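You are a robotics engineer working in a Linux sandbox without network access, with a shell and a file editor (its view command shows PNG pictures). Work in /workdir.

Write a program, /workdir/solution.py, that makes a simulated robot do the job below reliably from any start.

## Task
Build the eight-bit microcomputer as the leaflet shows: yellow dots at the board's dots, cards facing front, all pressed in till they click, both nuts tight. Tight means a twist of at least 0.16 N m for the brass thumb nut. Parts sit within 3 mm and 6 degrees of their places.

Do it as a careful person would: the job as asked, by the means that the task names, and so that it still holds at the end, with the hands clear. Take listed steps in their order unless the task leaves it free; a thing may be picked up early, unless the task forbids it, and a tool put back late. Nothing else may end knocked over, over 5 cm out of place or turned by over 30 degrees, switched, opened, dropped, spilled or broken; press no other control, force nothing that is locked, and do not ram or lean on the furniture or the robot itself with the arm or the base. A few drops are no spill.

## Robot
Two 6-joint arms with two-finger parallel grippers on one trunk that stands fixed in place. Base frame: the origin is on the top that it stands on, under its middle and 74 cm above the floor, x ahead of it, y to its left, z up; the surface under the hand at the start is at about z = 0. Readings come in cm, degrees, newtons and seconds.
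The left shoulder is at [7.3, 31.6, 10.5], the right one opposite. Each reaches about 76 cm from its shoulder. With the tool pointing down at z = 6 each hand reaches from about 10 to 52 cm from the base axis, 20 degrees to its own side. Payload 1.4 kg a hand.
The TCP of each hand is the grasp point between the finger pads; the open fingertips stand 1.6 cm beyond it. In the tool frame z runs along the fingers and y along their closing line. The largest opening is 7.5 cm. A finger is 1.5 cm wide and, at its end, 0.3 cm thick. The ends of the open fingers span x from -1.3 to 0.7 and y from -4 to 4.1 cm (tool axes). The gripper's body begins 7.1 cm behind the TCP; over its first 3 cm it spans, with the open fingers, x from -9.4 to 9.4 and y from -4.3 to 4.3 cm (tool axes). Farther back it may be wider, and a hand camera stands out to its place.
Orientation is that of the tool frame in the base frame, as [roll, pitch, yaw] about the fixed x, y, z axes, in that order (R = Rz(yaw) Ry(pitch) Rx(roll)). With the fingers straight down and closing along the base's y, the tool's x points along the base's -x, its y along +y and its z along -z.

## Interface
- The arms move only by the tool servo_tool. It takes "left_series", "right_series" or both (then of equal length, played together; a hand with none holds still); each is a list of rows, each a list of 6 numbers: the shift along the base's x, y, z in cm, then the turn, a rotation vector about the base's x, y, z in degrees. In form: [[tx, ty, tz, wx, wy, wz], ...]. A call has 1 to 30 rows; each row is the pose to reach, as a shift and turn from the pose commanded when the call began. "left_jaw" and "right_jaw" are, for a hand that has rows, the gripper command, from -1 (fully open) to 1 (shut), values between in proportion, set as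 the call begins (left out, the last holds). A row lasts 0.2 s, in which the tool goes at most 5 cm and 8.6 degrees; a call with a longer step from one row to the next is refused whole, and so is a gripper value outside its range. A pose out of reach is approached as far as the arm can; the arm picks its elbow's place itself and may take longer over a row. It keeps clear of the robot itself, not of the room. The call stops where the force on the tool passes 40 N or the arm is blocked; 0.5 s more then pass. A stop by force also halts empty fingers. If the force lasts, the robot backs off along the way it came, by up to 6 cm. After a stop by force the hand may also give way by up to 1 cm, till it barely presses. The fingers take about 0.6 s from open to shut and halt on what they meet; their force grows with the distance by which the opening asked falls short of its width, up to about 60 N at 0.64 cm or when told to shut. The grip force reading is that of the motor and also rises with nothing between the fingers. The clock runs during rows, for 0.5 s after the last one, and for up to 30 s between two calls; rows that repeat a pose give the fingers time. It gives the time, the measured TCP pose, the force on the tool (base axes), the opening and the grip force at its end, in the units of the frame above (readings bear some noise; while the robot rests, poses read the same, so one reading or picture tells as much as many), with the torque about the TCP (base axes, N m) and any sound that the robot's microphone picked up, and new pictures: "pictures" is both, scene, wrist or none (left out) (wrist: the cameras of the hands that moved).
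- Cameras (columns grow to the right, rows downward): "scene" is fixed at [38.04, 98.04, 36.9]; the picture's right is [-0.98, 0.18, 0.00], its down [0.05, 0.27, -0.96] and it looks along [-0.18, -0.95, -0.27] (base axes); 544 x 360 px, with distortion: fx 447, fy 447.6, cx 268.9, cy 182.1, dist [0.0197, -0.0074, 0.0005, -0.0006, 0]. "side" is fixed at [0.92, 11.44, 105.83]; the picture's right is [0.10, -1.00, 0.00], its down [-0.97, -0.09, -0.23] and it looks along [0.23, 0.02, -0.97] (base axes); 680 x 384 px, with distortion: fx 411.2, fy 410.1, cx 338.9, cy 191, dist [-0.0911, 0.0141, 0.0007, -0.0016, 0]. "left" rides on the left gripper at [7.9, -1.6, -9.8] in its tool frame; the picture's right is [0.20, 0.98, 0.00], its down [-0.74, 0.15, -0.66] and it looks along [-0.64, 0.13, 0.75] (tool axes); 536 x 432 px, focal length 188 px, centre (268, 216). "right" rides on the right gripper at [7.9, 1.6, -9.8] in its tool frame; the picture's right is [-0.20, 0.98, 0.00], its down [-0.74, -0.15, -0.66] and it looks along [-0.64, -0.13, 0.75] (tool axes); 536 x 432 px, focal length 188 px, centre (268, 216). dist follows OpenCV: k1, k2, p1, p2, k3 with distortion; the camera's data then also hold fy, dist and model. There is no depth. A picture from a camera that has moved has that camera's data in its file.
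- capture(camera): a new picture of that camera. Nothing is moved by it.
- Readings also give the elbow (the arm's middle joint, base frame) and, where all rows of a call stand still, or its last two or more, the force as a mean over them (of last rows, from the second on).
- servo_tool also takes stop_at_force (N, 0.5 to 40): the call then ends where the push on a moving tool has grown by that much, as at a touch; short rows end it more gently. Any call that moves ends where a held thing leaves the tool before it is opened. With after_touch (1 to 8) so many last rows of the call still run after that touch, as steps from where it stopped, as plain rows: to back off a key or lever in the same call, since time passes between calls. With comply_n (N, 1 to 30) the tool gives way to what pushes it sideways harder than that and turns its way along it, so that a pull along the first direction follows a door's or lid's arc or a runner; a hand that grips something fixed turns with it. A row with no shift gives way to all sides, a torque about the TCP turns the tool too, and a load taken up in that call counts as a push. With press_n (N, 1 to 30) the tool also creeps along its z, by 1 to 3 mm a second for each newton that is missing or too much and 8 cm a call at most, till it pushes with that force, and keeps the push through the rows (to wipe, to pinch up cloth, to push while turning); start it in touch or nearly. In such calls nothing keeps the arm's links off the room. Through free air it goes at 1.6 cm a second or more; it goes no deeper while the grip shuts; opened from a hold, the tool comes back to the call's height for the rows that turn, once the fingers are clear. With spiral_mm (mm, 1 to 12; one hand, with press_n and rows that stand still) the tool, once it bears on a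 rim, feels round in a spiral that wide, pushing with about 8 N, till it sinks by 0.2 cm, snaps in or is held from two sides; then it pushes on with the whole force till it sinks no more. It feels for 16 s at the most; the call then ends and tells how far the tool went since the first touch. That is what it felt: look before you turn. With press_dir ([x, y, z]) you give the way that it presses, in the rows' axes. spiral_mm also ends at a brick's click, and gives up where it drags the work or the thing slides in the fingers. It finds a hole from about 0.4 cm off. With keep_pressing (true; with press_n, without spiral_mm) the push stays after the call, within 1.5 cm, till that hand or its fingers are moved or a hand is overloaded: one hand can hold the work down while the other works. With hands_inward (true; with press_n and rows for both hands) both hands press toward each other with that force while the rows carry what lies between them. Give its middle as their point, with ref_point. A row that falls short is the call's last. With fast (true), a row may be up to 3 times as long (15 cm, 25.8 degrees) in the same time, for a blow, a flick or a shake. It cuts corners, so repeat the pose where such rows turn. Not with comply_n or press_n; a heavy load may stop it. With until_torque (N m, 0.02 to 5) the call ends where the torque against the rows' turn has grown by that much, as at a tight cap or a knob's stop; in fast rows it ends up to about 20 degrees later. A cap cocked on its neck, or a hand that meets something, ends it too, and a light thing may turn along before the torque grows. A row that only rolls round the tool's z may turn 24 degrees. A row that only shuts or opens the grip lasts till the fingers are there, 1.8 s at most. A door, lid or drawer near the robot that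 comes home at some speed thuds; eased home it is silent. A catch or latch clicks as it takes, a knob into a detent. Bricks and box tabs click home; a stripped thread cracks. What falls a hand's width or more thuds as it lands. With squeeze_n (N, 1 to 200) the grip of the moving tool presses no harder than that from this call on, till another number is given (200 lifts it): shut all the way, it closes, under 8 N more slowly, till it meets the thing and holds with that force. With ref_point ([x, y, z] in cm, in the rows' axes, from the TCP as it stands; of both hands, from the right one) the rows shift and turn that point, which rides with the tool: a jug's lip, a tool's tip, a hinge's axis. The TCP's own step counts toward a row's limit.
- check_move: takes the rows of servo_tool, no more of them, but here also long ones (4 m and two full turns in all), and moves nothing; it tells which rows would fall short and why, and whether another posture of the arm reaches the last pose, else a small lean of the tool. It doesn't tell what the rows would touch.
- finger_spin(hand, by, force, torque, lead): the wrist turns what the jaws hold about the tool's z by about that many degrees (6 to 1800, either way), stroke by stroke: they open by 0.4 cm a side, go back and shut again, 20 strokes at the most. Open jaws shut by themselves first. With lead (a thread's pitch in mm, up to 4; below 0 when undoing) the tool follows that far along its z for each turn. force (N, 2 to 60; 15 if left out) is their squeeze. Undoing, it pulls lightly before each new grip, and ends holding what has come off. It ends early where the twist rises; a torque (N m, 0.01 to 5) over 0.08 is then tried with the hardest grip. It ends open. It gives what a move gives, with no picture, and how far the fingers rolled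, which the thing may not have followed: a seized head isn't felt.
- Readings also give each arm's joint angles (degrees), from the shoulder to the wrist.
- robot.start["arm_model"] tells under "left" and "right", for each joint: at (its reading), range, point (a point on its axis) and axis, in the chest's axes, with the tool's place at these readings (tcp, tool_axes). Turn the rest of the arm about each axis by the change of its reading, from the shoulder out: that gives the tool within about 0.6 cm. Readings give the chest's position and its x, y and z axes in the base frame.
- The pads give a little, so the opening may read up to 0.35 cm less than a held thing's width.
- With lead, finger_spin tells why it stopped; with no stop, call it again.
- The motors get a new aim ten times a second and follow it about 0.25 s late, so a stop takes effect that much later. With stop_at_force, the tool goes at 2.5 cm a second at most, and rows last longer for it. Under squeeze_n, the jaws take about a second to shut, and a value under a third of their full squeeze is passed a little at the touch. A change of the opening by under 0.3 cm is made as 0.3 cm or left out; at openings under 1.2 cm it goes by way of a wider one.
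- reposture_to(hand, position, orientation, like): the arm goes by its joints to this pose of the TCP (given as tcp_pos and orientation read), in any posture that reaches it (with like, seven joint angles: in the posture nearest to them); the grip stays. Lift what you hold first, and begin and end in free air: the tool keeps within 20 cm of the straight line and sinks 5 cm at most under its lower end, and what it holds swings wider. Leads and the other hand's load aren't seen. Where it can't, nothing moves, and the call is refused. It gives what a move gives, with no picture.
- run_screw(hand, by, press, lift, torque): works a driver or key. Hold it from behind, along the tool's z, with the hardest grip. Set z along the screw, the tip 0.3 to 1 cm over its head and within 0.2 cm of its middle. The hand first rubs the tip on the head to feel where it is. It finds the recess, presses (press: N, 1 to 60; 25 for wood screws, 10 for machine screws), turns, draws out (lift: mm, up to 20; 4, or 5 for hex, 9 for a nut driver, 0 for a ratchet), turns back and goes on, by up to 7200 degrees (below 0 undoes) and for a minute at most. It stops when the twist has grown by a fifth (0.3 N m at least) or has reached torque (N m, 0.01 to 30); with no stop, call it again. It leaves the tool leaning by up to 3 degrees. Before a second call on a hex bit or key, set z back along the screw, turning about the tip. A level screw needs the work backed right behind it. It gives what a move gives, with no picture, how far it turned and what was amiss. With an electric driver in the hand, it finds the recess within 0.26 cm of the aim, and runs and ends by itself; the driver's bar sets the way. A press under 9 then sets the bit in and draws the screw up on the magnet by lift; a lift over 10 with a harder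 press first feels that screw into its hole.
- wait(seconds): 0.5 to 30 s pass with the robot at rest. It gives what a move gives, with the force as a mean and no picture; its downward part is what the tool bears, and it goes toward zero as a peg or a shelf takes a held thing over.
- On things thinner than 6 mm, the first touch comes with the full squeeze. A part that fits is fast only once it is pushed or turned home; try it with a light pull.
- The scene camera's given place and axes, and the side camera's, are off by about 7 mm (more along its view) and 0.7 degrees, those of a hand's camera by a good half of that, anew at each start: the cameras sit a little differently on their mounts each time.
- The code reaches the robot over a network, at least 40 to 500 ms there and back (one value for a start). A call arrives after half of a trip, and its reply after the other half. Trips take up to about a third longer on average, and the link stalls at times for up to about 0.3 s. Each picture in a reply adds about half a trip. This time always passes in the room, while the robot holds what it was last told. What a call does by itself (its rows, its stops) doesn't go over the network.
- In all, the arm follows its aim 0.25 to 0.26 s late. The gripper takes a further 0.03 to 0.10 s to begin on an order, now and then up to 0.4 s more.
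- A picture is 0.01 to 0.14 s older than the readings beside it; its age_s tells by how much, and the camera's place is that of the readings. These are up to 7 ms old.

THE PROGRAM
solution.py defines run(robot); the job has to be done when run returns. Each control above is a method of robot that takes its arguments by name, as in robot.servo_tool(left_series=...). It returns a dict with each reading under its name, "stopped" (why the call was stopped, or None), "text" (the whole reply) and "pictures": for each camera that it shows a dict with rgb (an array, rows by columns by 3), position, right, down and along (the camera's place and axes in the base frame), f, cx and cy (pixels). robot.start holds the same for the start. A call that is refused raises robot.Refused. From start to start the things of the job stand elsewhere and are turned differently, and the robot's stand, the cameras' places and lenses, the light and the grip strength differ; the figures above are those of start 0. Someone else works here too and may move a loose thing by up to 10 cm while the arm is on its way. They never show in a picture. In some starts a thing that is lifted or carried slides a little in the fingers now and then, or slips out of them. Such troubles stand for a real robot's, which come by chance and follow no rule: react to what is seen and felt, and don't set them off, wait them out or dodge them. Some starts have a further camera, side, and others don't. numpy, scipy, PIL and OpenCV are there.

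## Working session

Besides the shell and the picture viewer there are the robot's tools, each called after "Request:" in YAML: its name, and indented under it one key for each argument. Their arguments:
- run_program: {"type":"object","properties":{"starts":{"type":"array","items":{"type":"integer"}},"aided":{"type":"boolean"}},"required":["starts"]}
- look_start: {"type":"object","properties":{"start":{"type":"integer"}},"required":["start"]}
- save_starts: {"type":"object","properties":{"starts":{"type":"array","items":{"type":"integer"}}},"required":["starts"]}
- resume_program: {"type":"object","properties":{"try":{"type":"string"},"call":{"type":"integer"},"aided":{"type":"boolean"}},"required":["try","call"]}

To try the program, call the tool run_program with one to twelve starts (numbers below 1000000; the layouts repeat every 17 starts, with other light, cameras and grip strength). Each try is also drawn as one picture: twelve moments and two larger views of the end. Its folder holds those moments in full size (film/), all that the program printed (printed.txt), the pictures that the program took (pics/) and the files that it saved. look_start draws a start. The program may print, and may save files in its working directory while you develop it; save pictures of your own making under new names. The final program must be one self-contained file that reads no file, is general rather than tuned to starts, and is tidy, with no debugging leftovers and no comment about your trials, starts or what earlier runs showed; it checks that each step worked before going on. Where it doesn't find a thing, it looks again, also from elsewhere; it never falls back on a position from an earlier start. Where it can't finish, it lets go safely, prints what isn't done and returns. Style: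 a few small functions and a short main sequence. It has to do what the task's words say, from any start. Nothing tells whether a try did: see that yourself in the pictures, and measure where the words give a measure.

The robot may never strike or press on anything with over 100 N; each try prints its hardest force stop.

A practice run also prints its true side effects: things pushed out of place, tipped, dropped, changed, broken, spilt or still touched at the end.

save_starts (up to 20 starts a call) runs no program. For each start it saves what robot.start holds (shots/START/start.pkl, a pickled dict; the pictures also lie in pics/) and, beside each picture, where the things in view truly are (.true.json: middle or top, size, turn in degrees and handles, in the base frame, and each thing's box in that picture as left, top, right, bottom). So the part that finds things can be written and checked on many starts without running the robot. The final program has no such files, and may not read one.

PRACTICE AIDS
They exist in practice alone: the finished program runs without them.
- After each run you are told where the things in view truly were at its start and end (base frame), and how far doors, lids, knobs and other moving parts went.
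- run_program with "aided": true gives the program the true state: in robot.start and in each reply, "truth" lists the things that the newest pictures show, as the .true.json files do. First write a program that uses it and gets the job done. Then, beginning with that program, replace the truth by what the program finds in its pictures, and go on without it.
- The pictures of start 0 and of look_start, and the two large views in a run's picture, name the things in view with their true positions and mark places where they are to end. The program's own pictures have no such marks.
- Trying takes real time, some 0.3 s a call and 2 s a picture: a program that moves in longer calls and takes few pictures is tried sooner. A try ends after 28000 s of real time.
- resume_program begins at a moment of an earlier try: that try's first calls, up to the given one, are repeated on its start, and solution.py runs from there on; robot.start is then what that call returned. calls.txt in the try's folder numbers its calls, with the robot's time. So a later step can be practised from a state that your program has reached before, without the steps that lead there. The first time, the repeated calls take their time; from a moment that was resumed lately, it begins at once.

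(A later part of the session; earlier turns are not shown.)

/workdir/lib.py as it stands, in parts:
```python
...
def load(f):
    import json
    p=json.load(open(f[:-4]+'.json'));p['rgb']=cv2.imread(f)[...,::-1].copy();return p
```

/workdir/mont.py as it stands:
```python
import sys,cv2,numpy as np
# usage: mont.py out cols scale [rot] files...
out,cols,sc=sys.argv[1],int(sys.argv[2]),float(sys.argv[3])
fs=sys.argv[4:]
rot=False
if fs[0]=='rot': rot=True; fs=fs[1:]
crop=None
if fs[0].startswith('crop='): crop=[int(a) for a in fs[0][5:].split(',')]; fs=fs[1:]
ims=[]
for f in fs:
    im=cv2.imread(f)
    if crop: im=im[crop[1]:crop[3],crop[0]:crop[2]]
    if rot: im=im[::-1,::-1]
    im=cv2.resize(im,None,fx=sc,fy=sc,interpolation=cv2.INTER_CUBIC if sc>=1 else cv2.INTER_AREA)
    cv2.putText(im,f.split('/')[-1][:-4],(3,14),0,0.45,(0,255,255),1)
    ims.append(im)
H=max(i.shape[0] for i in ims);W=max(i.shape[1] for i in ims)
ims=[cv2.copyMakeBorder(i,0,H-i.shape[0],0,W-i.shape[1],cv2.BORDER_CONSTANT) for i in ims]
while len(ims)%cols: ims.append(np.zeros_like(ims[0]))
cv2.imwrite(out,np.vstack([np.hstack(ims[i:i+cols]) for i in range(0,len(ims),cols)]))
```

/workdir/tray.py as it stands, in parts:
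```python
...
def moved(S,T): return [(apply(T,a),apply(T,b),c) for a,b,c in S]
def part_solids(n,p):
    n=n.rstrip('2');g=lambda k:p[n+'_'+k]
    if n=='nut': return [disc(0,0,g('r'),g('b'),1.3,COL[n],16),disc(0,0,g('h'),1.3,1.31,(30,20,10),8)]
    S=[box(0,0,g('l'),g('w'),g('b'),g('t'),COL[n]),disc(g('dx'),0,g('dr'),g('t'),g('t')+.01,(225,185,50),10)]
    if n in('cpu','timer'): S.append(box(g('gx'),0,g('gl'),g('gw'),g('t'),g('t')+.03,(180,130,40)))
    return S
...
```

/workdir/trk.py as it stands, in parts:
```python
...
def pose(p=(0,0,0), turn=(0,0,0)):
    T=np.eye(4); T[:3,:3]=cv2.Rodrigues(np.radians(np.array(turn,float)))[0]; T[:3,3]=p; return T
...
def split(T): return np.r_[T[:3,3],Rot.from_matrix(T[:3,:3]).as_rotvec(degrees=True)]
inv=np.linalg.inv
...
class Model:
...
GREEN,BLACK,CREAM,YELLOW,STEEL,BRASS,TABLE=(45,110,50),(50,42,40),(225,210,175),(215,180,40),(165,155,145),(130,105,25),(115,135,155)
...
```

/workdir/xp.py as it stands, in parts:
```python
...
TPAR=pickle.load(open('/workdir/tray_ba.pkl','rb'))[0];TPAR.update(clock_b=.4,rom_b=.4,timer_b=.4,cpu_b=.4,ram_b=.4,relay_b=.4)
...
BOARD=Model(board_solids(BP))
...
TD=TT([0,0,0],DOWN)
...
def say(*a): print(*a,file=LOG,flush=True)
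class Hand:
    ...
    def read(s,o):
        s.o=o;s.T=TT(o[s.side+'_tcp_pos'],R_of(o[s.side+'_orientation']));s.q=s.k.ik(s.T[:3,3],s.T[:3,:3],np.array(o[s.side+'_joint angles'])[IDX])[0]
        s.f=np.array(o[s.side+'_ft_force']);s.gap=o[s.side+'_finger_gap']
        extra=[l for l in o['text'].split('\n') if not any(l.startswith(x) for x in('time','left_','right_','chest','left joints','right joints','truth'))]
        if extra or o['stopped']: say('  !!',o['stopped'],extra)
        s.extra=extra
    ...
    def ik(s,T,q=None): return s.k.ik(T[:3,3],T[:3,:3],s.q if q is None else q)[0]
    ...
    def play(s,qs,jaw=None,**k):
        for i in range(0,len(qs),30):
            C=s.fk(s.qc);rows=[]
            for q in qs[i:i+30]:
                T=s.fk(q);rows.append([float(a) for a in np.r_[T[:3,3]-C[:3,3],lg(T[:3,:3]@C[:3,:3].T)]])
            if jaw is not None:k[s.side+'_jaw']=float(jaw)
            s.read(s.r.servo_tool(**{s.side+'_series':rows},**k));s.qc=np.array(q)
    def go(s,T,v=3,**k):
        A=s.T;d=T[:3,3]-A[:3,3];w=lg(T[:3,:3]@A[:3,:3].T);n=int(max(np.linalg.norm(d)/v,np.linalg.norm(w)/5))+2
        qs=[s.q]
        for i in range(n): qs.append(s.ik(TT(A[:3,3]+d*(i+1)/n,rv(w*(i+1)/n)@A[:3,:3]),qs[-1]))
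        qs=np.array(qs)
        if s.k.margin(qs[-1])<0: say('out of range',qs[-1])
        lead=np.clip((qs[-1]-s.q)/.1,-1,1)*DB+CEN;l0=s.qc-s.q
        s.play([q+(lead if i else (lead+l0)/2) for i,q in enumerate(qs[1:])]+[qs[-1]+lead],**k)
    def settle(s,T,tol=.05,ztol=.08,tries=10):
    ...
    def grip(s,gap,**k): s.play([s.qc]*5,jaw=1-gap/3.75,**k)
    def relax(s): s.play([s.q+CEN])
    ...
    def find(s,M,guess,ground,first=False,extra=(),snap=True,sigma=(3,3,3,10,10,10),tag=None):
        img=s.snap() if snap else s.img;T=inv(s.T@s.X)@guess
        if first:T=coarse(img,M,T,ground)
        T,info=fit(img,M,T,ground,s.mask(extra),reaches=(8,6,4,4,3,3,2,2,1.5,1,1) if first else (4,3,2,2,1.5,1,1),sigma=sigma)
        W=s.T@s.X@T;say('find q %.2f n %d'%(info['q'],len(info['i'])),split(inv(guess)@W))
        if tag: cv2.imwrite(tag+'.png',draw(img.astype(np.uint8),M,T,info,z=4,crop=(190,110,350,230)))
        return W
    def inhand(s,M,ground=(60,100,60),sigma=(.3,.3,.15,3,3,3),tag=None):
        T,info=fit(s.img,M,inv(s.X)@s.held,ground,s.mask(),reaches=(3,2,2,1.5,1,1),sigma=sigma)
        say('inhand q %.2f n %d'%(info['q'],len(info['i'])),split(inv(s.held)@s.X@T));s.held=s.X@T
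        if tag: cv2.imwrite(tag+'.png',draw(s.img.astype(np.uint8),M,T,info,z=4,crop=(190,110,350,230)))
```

```bash
cd /workdir; R=$(ls -d runs/*|tail -1); head -24 $R/log.txt;  tail -n +25 $R/log.txt | grep -v -E '^(find|inh)'; python3 mont.py v/a.png 3 .8 $R/a[0-6].png $R/b{04,15}.png
```

```text
mount [ 0.26 -0.02  0.3   0.    0.   -0.  ] 0.36501168109548177
find q 0.59 n 928 [ 0.67 -0.57 -0.09 -1.35 -1.85  3.63]
find q 0.61 n 705 [-0.6   0.68  0.18  0.98  0.33 -1.42]
settled 2 [-0.02  0.08 -0.01] [-0.   -0.19 -0.12]
find q 0.62 n 663 [-0.08  0.1  -0.03  0.15  0.27 -0.14]
settled 4 [ 0.05 -0.02 -0.02] [-0.08  0.26  0.11]
find q 0.60 n 649 [ 0.03  0.01  0.04 -0.   -0.13  0.01]
before [-0.07 -0.    0.03 -0.05  0.26 -0.01]
gap 3.64 26.5
inhand q 0.84 n 62 [-0.    0.06 -0.04 -1.38 -0.1   0.32]
inhand q 0.78 n 62 [-0.    0.    0.    0.2   0.17  0.09]
find q 0.54 n 1359 [ 0.22 -0.34  0.44  0.29 -0.74  3.52]
inhand q 0.75 n 63 [ 0.    0.02 -0.03 -0.68  0.08 -0.09]
find q 0.48 n 1166 [ 0.03 -0.05 -0.07 -0.27 -0.32 -0.22]
settled 7 [ 0.04  0.01 -0.  ] [-0.04 -0.19  0.08]
find q 0.46 n 1094 [-0.1   0.07  0.    0.15  0.16  0.06]
inhand q 0.81 n 63 [ 0.    0.02 -0.02 -0.17  0.05  0.07]
rel [ 0.1  -0.01  0.39 -0.14 -0.15  0.09]
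call 31
settled 9 [ 0.03 -0.07  0.01] [0.05 0.04 0.09]
rel [-0.05 -0.05  0.32  0.16  0.05  0.09]
find q 0.45 n 1110 [-0.04  0.04 -0.    0.1   0.03  0.04]
inhand q 0.82 n 63 [ 0.    0.01 -0.02 -0.25 -0.06  0.18]
0 rel [-0.06 -0.03  0.27 -0.09  0.06  0.24] [1.  0.2 3. ]
1 rel [-0.1  -0.03  0.09  0.36  0.09  0.25] [ 0.9 -0.2  1.5]
2 rel [-0.1  -0.04 -0.02  0.72  0.09  0.34] [ 0.7 -1.1  3.6]
3 rel [-0.09 -0.05 -0.12  0.79  0.15  0.49] [-0.2 -0.8  4.5]
4 rel [ 0.02  0.07 -0.27  0.95 -0.19  0.06] [1.  0.7 2.9]
5 rel [ 0.01  0.06 -0.29  1.22 -0.24 -0.03] [2.2 0.4 5.9]
6 rel [ 0.    0.08 -0.32  1.14 -0.26  0.03] [1.8 1.2 5.5]
7 rel [ 0.    0.08 -0.34  1.16 -0.27  0.08] [2.2 0.5 8.2]
8 rel [ 0.    0.09 -0.35  1.18 -0.21  0.08] [ 3.3 -0.3  8.7]
9 rel [ 0.    0.09 -0.35  1.24 -0.18  0.14] [ 2.3  0.3 10.5]
10 rel [ 0.    0.1  -0.36  1.21 -0.1   0.13] [ 3.5  1.9 11.9]
11 rel [ 0.    0.1  -0.37  1.26  0.03  0.15] [ 4.5  2.4 11.6]
12 rel [ 0.    0.11 -0.38  1.31  0.07  0.15] [ 4.   0.9 12.3]
13 rel [ 0.    0.12 -0.38  1.42  0.16  0.19] [ 5.   1.5 14.1]
14 rel [ 0.    0.12 -0.39  1.51  0.25  0.23] [ 4.6  2.2 15. ]
15 rel [-0.    0.13 -0.39  1.65  0.42  0.26] [ 4.5  1.9 16. ]
```

View /workdir/v/a.png

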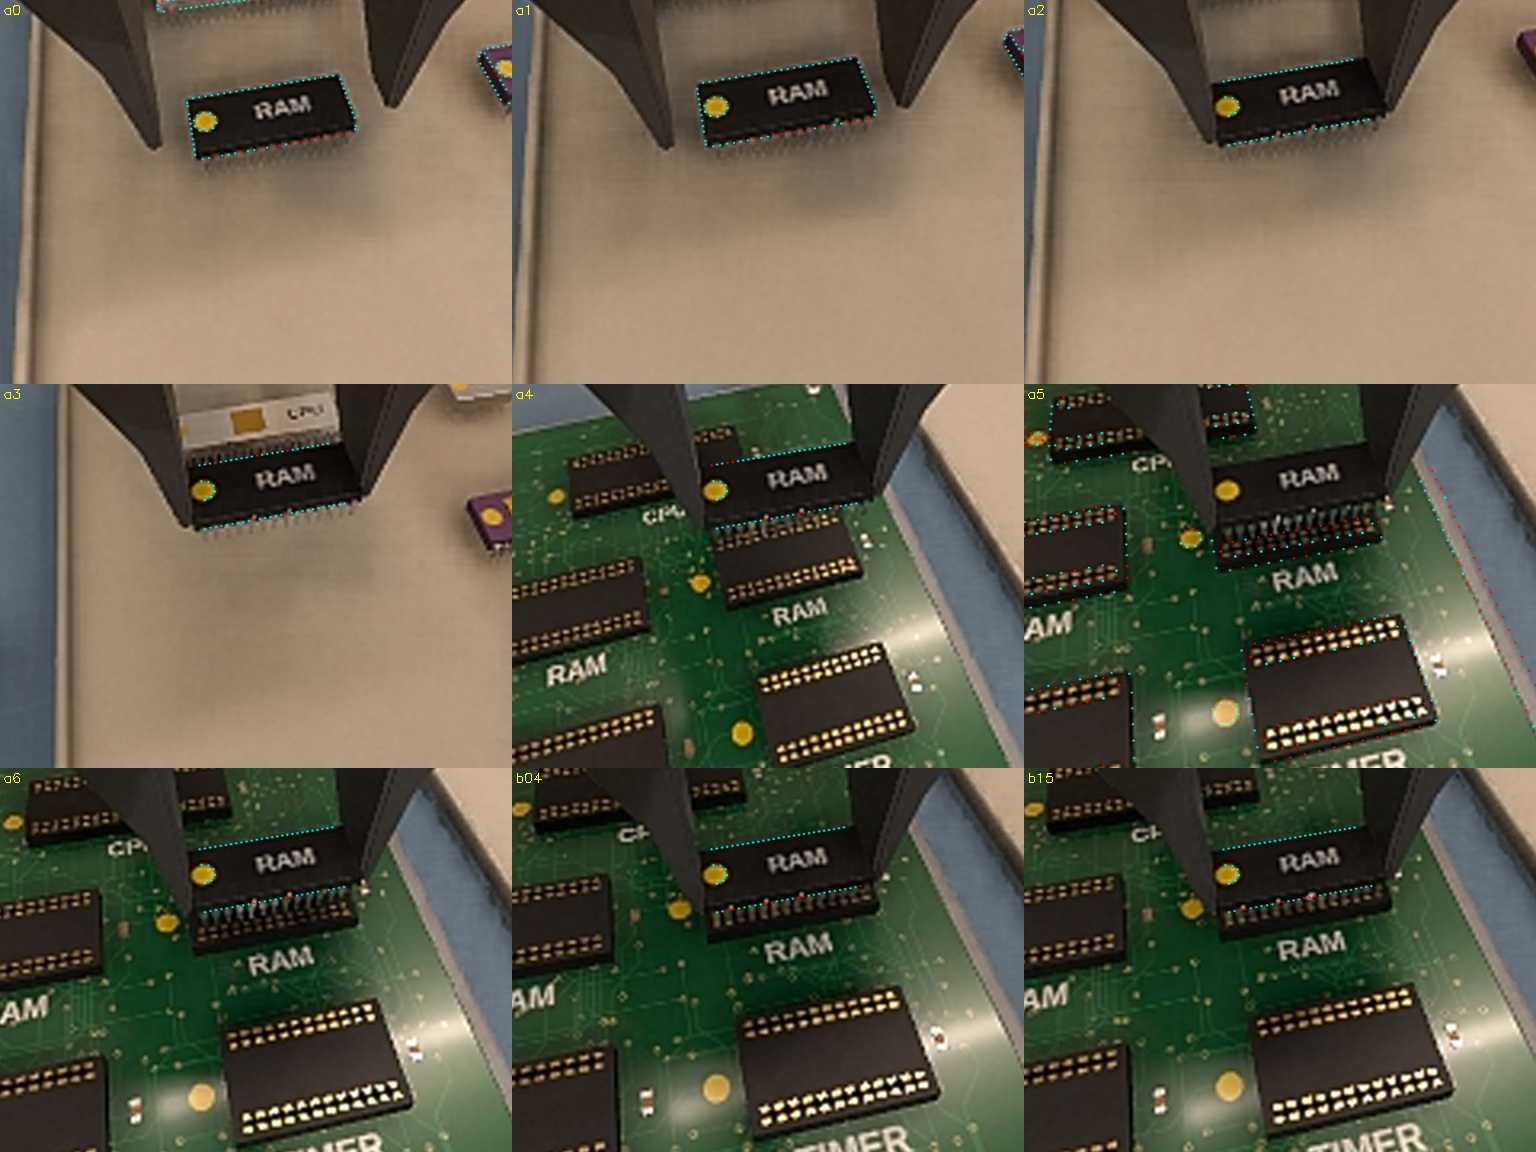

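```bash
cd /workdir; cat >> xp.py <<'EOF'
def resume(robot,f):
    st=pickle.load(open('/workdir/runs/'+f,'rb'))
    for h in st:
        if isinstance(h,Hand): h.r=robot;h.read(robot.start)
    return st
def truth(H,name):
    return [(t['centre'],t['yaw'],t['tilt'],t['foot_top_z']) for t in H.r.capture(camera='side').get('truth',[]) + H.r.capture(camera=H.side).get('truth',[]) if name in t['name']]
EOF
cat > solution.py <<'EOF'
import sys; sys.path.insert(0,'/workdir')
from xp import *
def run(robot):
    H,B=resume(robot,'008_start1/state.pkl');n='ram';S=part_solids(n,TPAR);PM=Model(S,.12);goal=pose([8.8,2.2,1.38]);held=H.held
    for off in ([.2,0,0],[.35,0,0],[0,.2,0],[0,-.2,0],[0,-.35,0],[0,0,6],[0,0,0]):
        H.settle(pose([0,0,.5])@B@goal@pose([off[0],off[1],0],[0,0,off[2]])@inv(H.held),.05,.2,5);say('OFF',off,'rel',split(inv(B@goal)@H.T@H.held))
        d=H.ik(pose([0,0,-.2])@H.T)-H.q
        for i in range(7):
            H.play([H.qc+d]*2);say('   ',i,'rel',split(inv(B@goal)@H.T@H.held),H.f)
        B=H.find(BOARD,B,TABLE,False,moved(S,H.held));H.inhand(PM,sigma=(.1,.1,.02,2,2,2));say('   seen',split(inv(B@goal)@H.T@H.held))
        if any(off): H.go(pose([0,0,1.])@H.T);B=H.find(BOARD,B,TABLE,False,moved(S,H.held));H.inhand(PM,sigma=(.1,.1,.02,2,2,2))
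    H.relax();H.grip(4.6);H.go(pose([0,0,2.])@H.T);B=H.find(BOARD,B,TABLE,False,tag='c0');say(truth(H,'memory'))
    H.grip(1.0)
    G=B@goal@pose([0,0,.5+1.48],[0,0,90])@TD@pose([-.07,0,0])
    H.settle(pose([0,0,.6])@G);B=H.find(BOARD,B,TABLE,False,tag='c1')
    d=H.ik(pose([0,0,-.3])@H.T)-H.q
    for i in range(16):
        H.play([H.qc+d]*2);say('   ',i,'rel',split(inv(G)@H.T),H.f)
        if 'click' in H.o['text']: break
    H.find(BOARD,B,TABLE,False,tag='c2')
    H.go(pose([0,0,2.])@H.T);B=H.find(BOARD,B,TABLE,False,tag='c3');say(truth(H,'memory'))
EOF
```

```text
(no output)
```

Request:
resume_program:
  try: "008_start1"
  call: 31
  aided: true

```text
start 1: the program ran to its end; ended at 225 s after 130 calls; force stops 0; side effects: none; picture: runs/009_start1/film.png
truly, at the start (base frame, cm): green main board middle [28.7, 2.4, 4.9], turned -93.0 degrees; hold-down bar middle [49.0, 20.5, 0.5], turned -5.0 degrees; white processor chip middle [42.6, -18.8, 0.8], turned -90.0 degrees; black memory chip middle [33.0, -25.5, 0.8], turned -90.0 degrees; black memory chip middle [37.8, -18.4, 0.8], turned -90.0 degrees; grey window chip middle [28.2, -18.3, 0.8], turned -90.0 degrees; purple timer chip middle [37.8, -25.6, 0.8], turned -90.0 degrees; silver clock module middle [42.6, -26.2, 0.9], turned -90.0 degrees; blue relay middle [28.2, -25.5, 1.3], turned -90.0 degrees; red circuit card middle [27.6, 37.0, 3.9], turned -102.0 degrees; yellow circuit card middle [19.3, 38.8, 3.9], turned -102.0 degrees; blue circuit card middle [35.8, 35.2, 3.9], turned -102.0 degrees; white circuit card middle [31.7, 36.1, 3.9], turned -102.0 degrees; black circuit card middle [23.4, 37.9, 3.9], turned -102.0 degrees; brass thumb nut middle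 [47.4, -25.4, 1.1], turned -90.0 degrees; brass thumb nut middle [47.4, -18.2, 1.1], turned -90.0 degrees
truly, at the end (base frame, cm): green main board middle [28.7, 2.4, 4.9], turned -93.0 degrees; hold-down bar middle [49.0, 20.5, 0.5], turned -5.0 degrees; white processor chip middle [42.6, -18.8, 0.8], turned -90.0 degrees; black memory chip middle [33.0, -25.5, 0.8], turned -90.0 degrees; black memory chip middle [30.5, -6.5, 1.9], turned -93.0 degrees; grey window chip middle [28.2, -18.3, 0.8], turned -90.0 degrees; purple timer chip middle [37.8, -25.6, 0.8], turned -90.0 degrees; silver clock module middle [42.6, -26.2, 0.9], turned -90.0 degrees; blue relay middle [28.2, -25.5, 1.3], turned -90.0 degrees; red circuit card middle [27.6, 37.0, 3.9], turned -102.0 degrees; yellow circuit card middle [19.3, 38.8, 3.9], turned -102.0 degrees; blue circuit card middle [35.8, 35.2, 3.9], turned -102.0 degrees; white circuit card middle [31.7, 36.1, 3.9], turned -102.0 degrees; black circuit card middle [23.4, 37.9, 3.9], turned -102.0 degrees; brass thumb nut middle [47.4, -25.4, 1.1], turned -90.0 degrees; brass thumb nut middle [47.4, -18.2, 1.1], turned -90.0 degrees
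```

```bash
cd /workdir; R=$(ls -d runs/*|tail -1); cat $R/log.txt | grep -v -E '^(find|inh|sett)' | grep -v -E '^    [013] rel'; python3 mont.py v/a.png 4 .6 $R/c[0-3].png
```

```text
OFF [0.2, 0, 0] rel [0.21 0.03 0.56 0.16 0.05 0.09]
    2 rel [ 0.09  0.07 -0.01  0.06 -0.05  0.09] [0.5 0.  1.7]
    4 rel [-0.01  0.08 -0.29  0.26  0.15  0.09] [ 1.3 -0.5  4.4]
    5 rel [-0.02  0.07 -0.3   0.26  0.15  0.09] [1.3 0.3 3.7]
    6 rel [-0.02  0.07 -0.33  0.26  0.15  0.09] [2.8 1.7 8.1]
   seen [ 0.02  0.04 -0.3   0.39  0.1   0.19]
OFF [0.35, 0, 0] rel [ 0.39  0.02  0.43  0.08  0.09 -0.07]
    2 rel [ 0.28  0.01 -0.06  0.18  0.19 -0.17] [ 1.3 -0.5  2.9]
    4 rel [ 0.27 -0.   -0.2   0.18  0.19 -0.17] [ 0.6 -1.   5.6]
    5 rel [ 0.25 -0.   -0.21  0.18  0.19 -0.17] [ 2.1 -0.4  7.1]
    6 rel [ 0.25 -0.01 -0.22  0.28  0.19 -0.17] [2.2 0.4 9. ]
   seen [ 0.31  0.07 -0.05  0.64  0.18 -0.4 ]
OFF [0, 0.2, 0] rel [-0.08  0.28  0.42  0.32  0.15  0.07]
    2 rel [-0.1   0.21 -0.13  0.42  0.25  0.18] [ 1.  -0.8  1.7]
    4 rel [-0.11  0.21 -0.16  0.52  0.25  0.17] [3.5 1.1 7.4]
    5 rel [-0.11  0.22 -0.17  0.52  0.25  0.17] [3.1 1.  8.9]
    6 rel [-0.11  0.22 -0.18  0.52  0.25  0.17] [1.9 1.6 9. ]
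   seen [-0.11  0.29 -0.05  0.65  0.23  0.1 ]
OFF [0, -0.2, 0] rel [ 0.01 -0.2   0.5  -0.02 -0.21 -0.02]
    2 rel [-0.04 -0.19  0.06  0.18 -0.11 -0.01] [ 0.5 -0.8  2.8]
    4 rel [ 0.02 -0.08 -0.34  0.58 -0.32 -0.03] [1.5 0.7 3.4]
    5 rel [ 0.01 -0.08 -0.36  0.58 -0.32 -0.03] [1.  0.2 4. ]
    6 rel [-0.01 -0.09 -0.39  0.68 -0.32 -0.03] [2.7 1.2 6.8]
   seen [ 0.03  0.03 -0.26  1.01 -0.36 -0.19]
OFF [0, -0.35, 0] rel [-0.02 -0.38  0.51 -0.09 -0.2   0.04]
    2 rel [-0.08 -0.32 -0.05 -0.09 -0.2   0.04] [ 1.  -0.4  2.3]
    4 rel [-0.12 -0.33 -0.15  0.01 -0.11  0.04] [ 1.2 -0.5  5.7]
    5 rel [-0.12 -0.33 -0.16  0.01 -0.11  0.04] [1.2 0.7 6.4]
    6 rel [-0.12 -0.34 -0.16  0.01 -0.11  0.04] [1.9 1.5 8.7]
   seen [-0.09 -0.23 -0.05  0.32 -0.11 -0.04]
OFF [0, 0, 6] rel [-0.02 -0.1   0.44  0.   -0.05  6.14]
    2 rel [-0.08 -0.07 -0.06  0.2   0.06  6.14] [ 1.8 -0.5  2.6]
    4 rel [-0.11 -0.1  -0.16  0.2   0.06  6.14] [ 1.2 -0.2  6.8]
    5 rel [-0.11 -0.1  -0.17  0.2   0.06  6.14] [ 1.6 -0.2  7.9]
    6 rel [-0.12 -0.11 -0.18  0.2   0.06  6.14] [2.7 0.  8.7]
   seen [-0.09 -0.03 -0.06  0.46  0.19  5.9 ]
OFF [0, 0, 0] rel [ 0.04 -0.    0.52 -0.01  0.16  0.13]
    2 rel [-0.07  0.01 -0.14  0.09  0.16  0.03] [ 1.1 -0.4  3.1]
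    4 rel [-0.06 -0.04 -0.35 -0.01  0.16  0.13] [1.5 0.  4.4]
    5 rel [-0.07 -0.05 -0.37 -0.01  0.16  0.13] [1.9 0.3 5.7]
    6 rel [-0.07 -0.06 -0.39 -0.01  0.16  0.13] [2.4 1.1 8.4]
   seen [-0.01  0.04 -0.27  0.32  0.12  0.  ]
[([33.0, -25.5, 0.8], -90.0, 0, [0.4, 1.2]), ([30.5, -6.5, 2.0], -93.0, 0, [1.6, 2.4]), ([33.0, -25.5, 0.8], -90.0, 0, [0.4, 1.2]), ([30.5, -6.5, 2.0], -93.0, 0, [1.6, 2.4])]
    2 rel [ 0.04 -0.02 -0.15 -0.19 -0.08  0.05] [0.9 1.1 5.7]
    4 rel [ 0.06 -0.02 -0.11 -0.19 -0.08  0.05] [ 2.4  1.2 10.3]
    5 rel [ 0.07 -0.02 -0.09 -0.29 -0.18  0.05] [ 4.6  1.7 13.2]
    6 rel [ 0.08 -0.02 -0.08 -0.39 -0.28  0.05] [ 4.1  1.5 13.8]
    7 rel [ 0.07 -0.03 -0.04 -0.49 -0.38  0.05] [ 4.6  1.9 15.8]
  !! None ['heard: snap']
    8 rel [ 0.04 -0.03  0.04 -0.49 -0.58  0.05] [ 3.7  0.5 15.5]
    9 rel [ 0.05 -0.03  0.05 -0.69 -0.88  0.06] [ 3.8  0.9 17.1]
    10 rel [ 0.06 -0.03  0.06 -0.79 -0.88  0.06] [ 3.9  0.5 19.5]
    11 rel [ 0.07 -0.03  0.08 -0.99 -1.18  0.06] [ 3.7  0.2 20.9]
    12 rel [ 0.07 -0.03  0.09 -1.09 -1.28  0.06] [ 3.3  0.6 21.8]
    13 rel [ 0.09 -0.04  0.12 -1.29 -1.48  0.05] [ 3.2 -1.  22.8]
    14 rel [ 0.13 -0.06  0.17 -1.29 -1.48  0.05] [ 0.7 -0.8 25.2]
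    15 rel [ 0.23 -0.11  0.23 -1.39 -1.58  0.05] [ 2.3 -1.1 25. ]
[([33.0, -25.5, 0.8], -90.0, 0, [0.4, 1.2]), ([30.5, -6.5, 1.9], -93.0, 0, [1.5, 2.3]), ([33.0, -25.5, 0.8], -90.0, 0, [0.4, 1.2]), ([30.5, -6.5, 1.9], -93.0, 0, [1.5, 2.3])]
```

View /workdir/v/a.png

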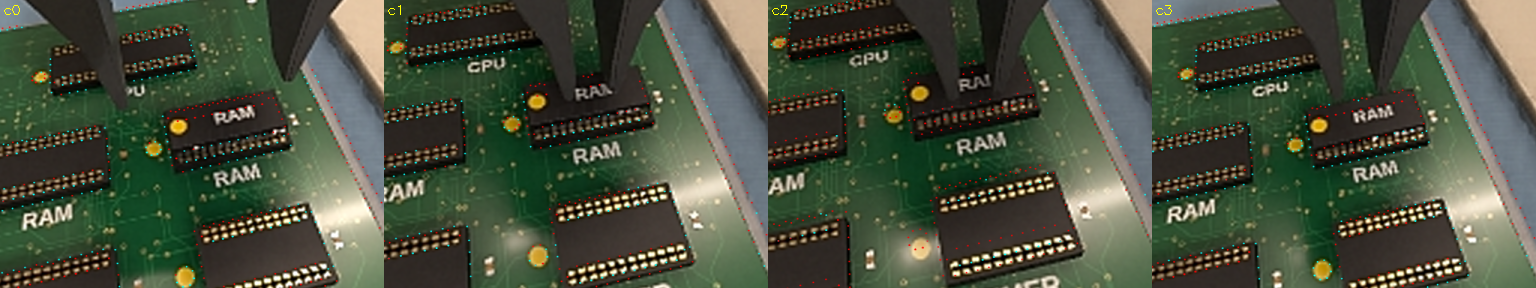

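```bash
cd /workdir; ls; wc -l *.py
```

```text
__pycache__
an1.py
an2.py
ba0.py
ba1.py
ba2.py
ba3.py
ba_in.pkl
ba_out.pkl
ba_out2.pkl
fing.py
lib.py
mont.py
ortho.py
pics
runs
shots
solution.py
start0
sweep.pkl
tray.py
tray_ba.pkl
trk.py
v
xp.py
   11 an1.py
   26 an2.py
   14 ba0.py
   16 ba1.py
   12 ba2.py
   16 ba3.py
   48 fing.py
   78 lib.py
   20 mont.py
   11 ortho.py
   21 solution.py
   39 tray.py
  158 trk.py
   82 xp.py
  552 total
```

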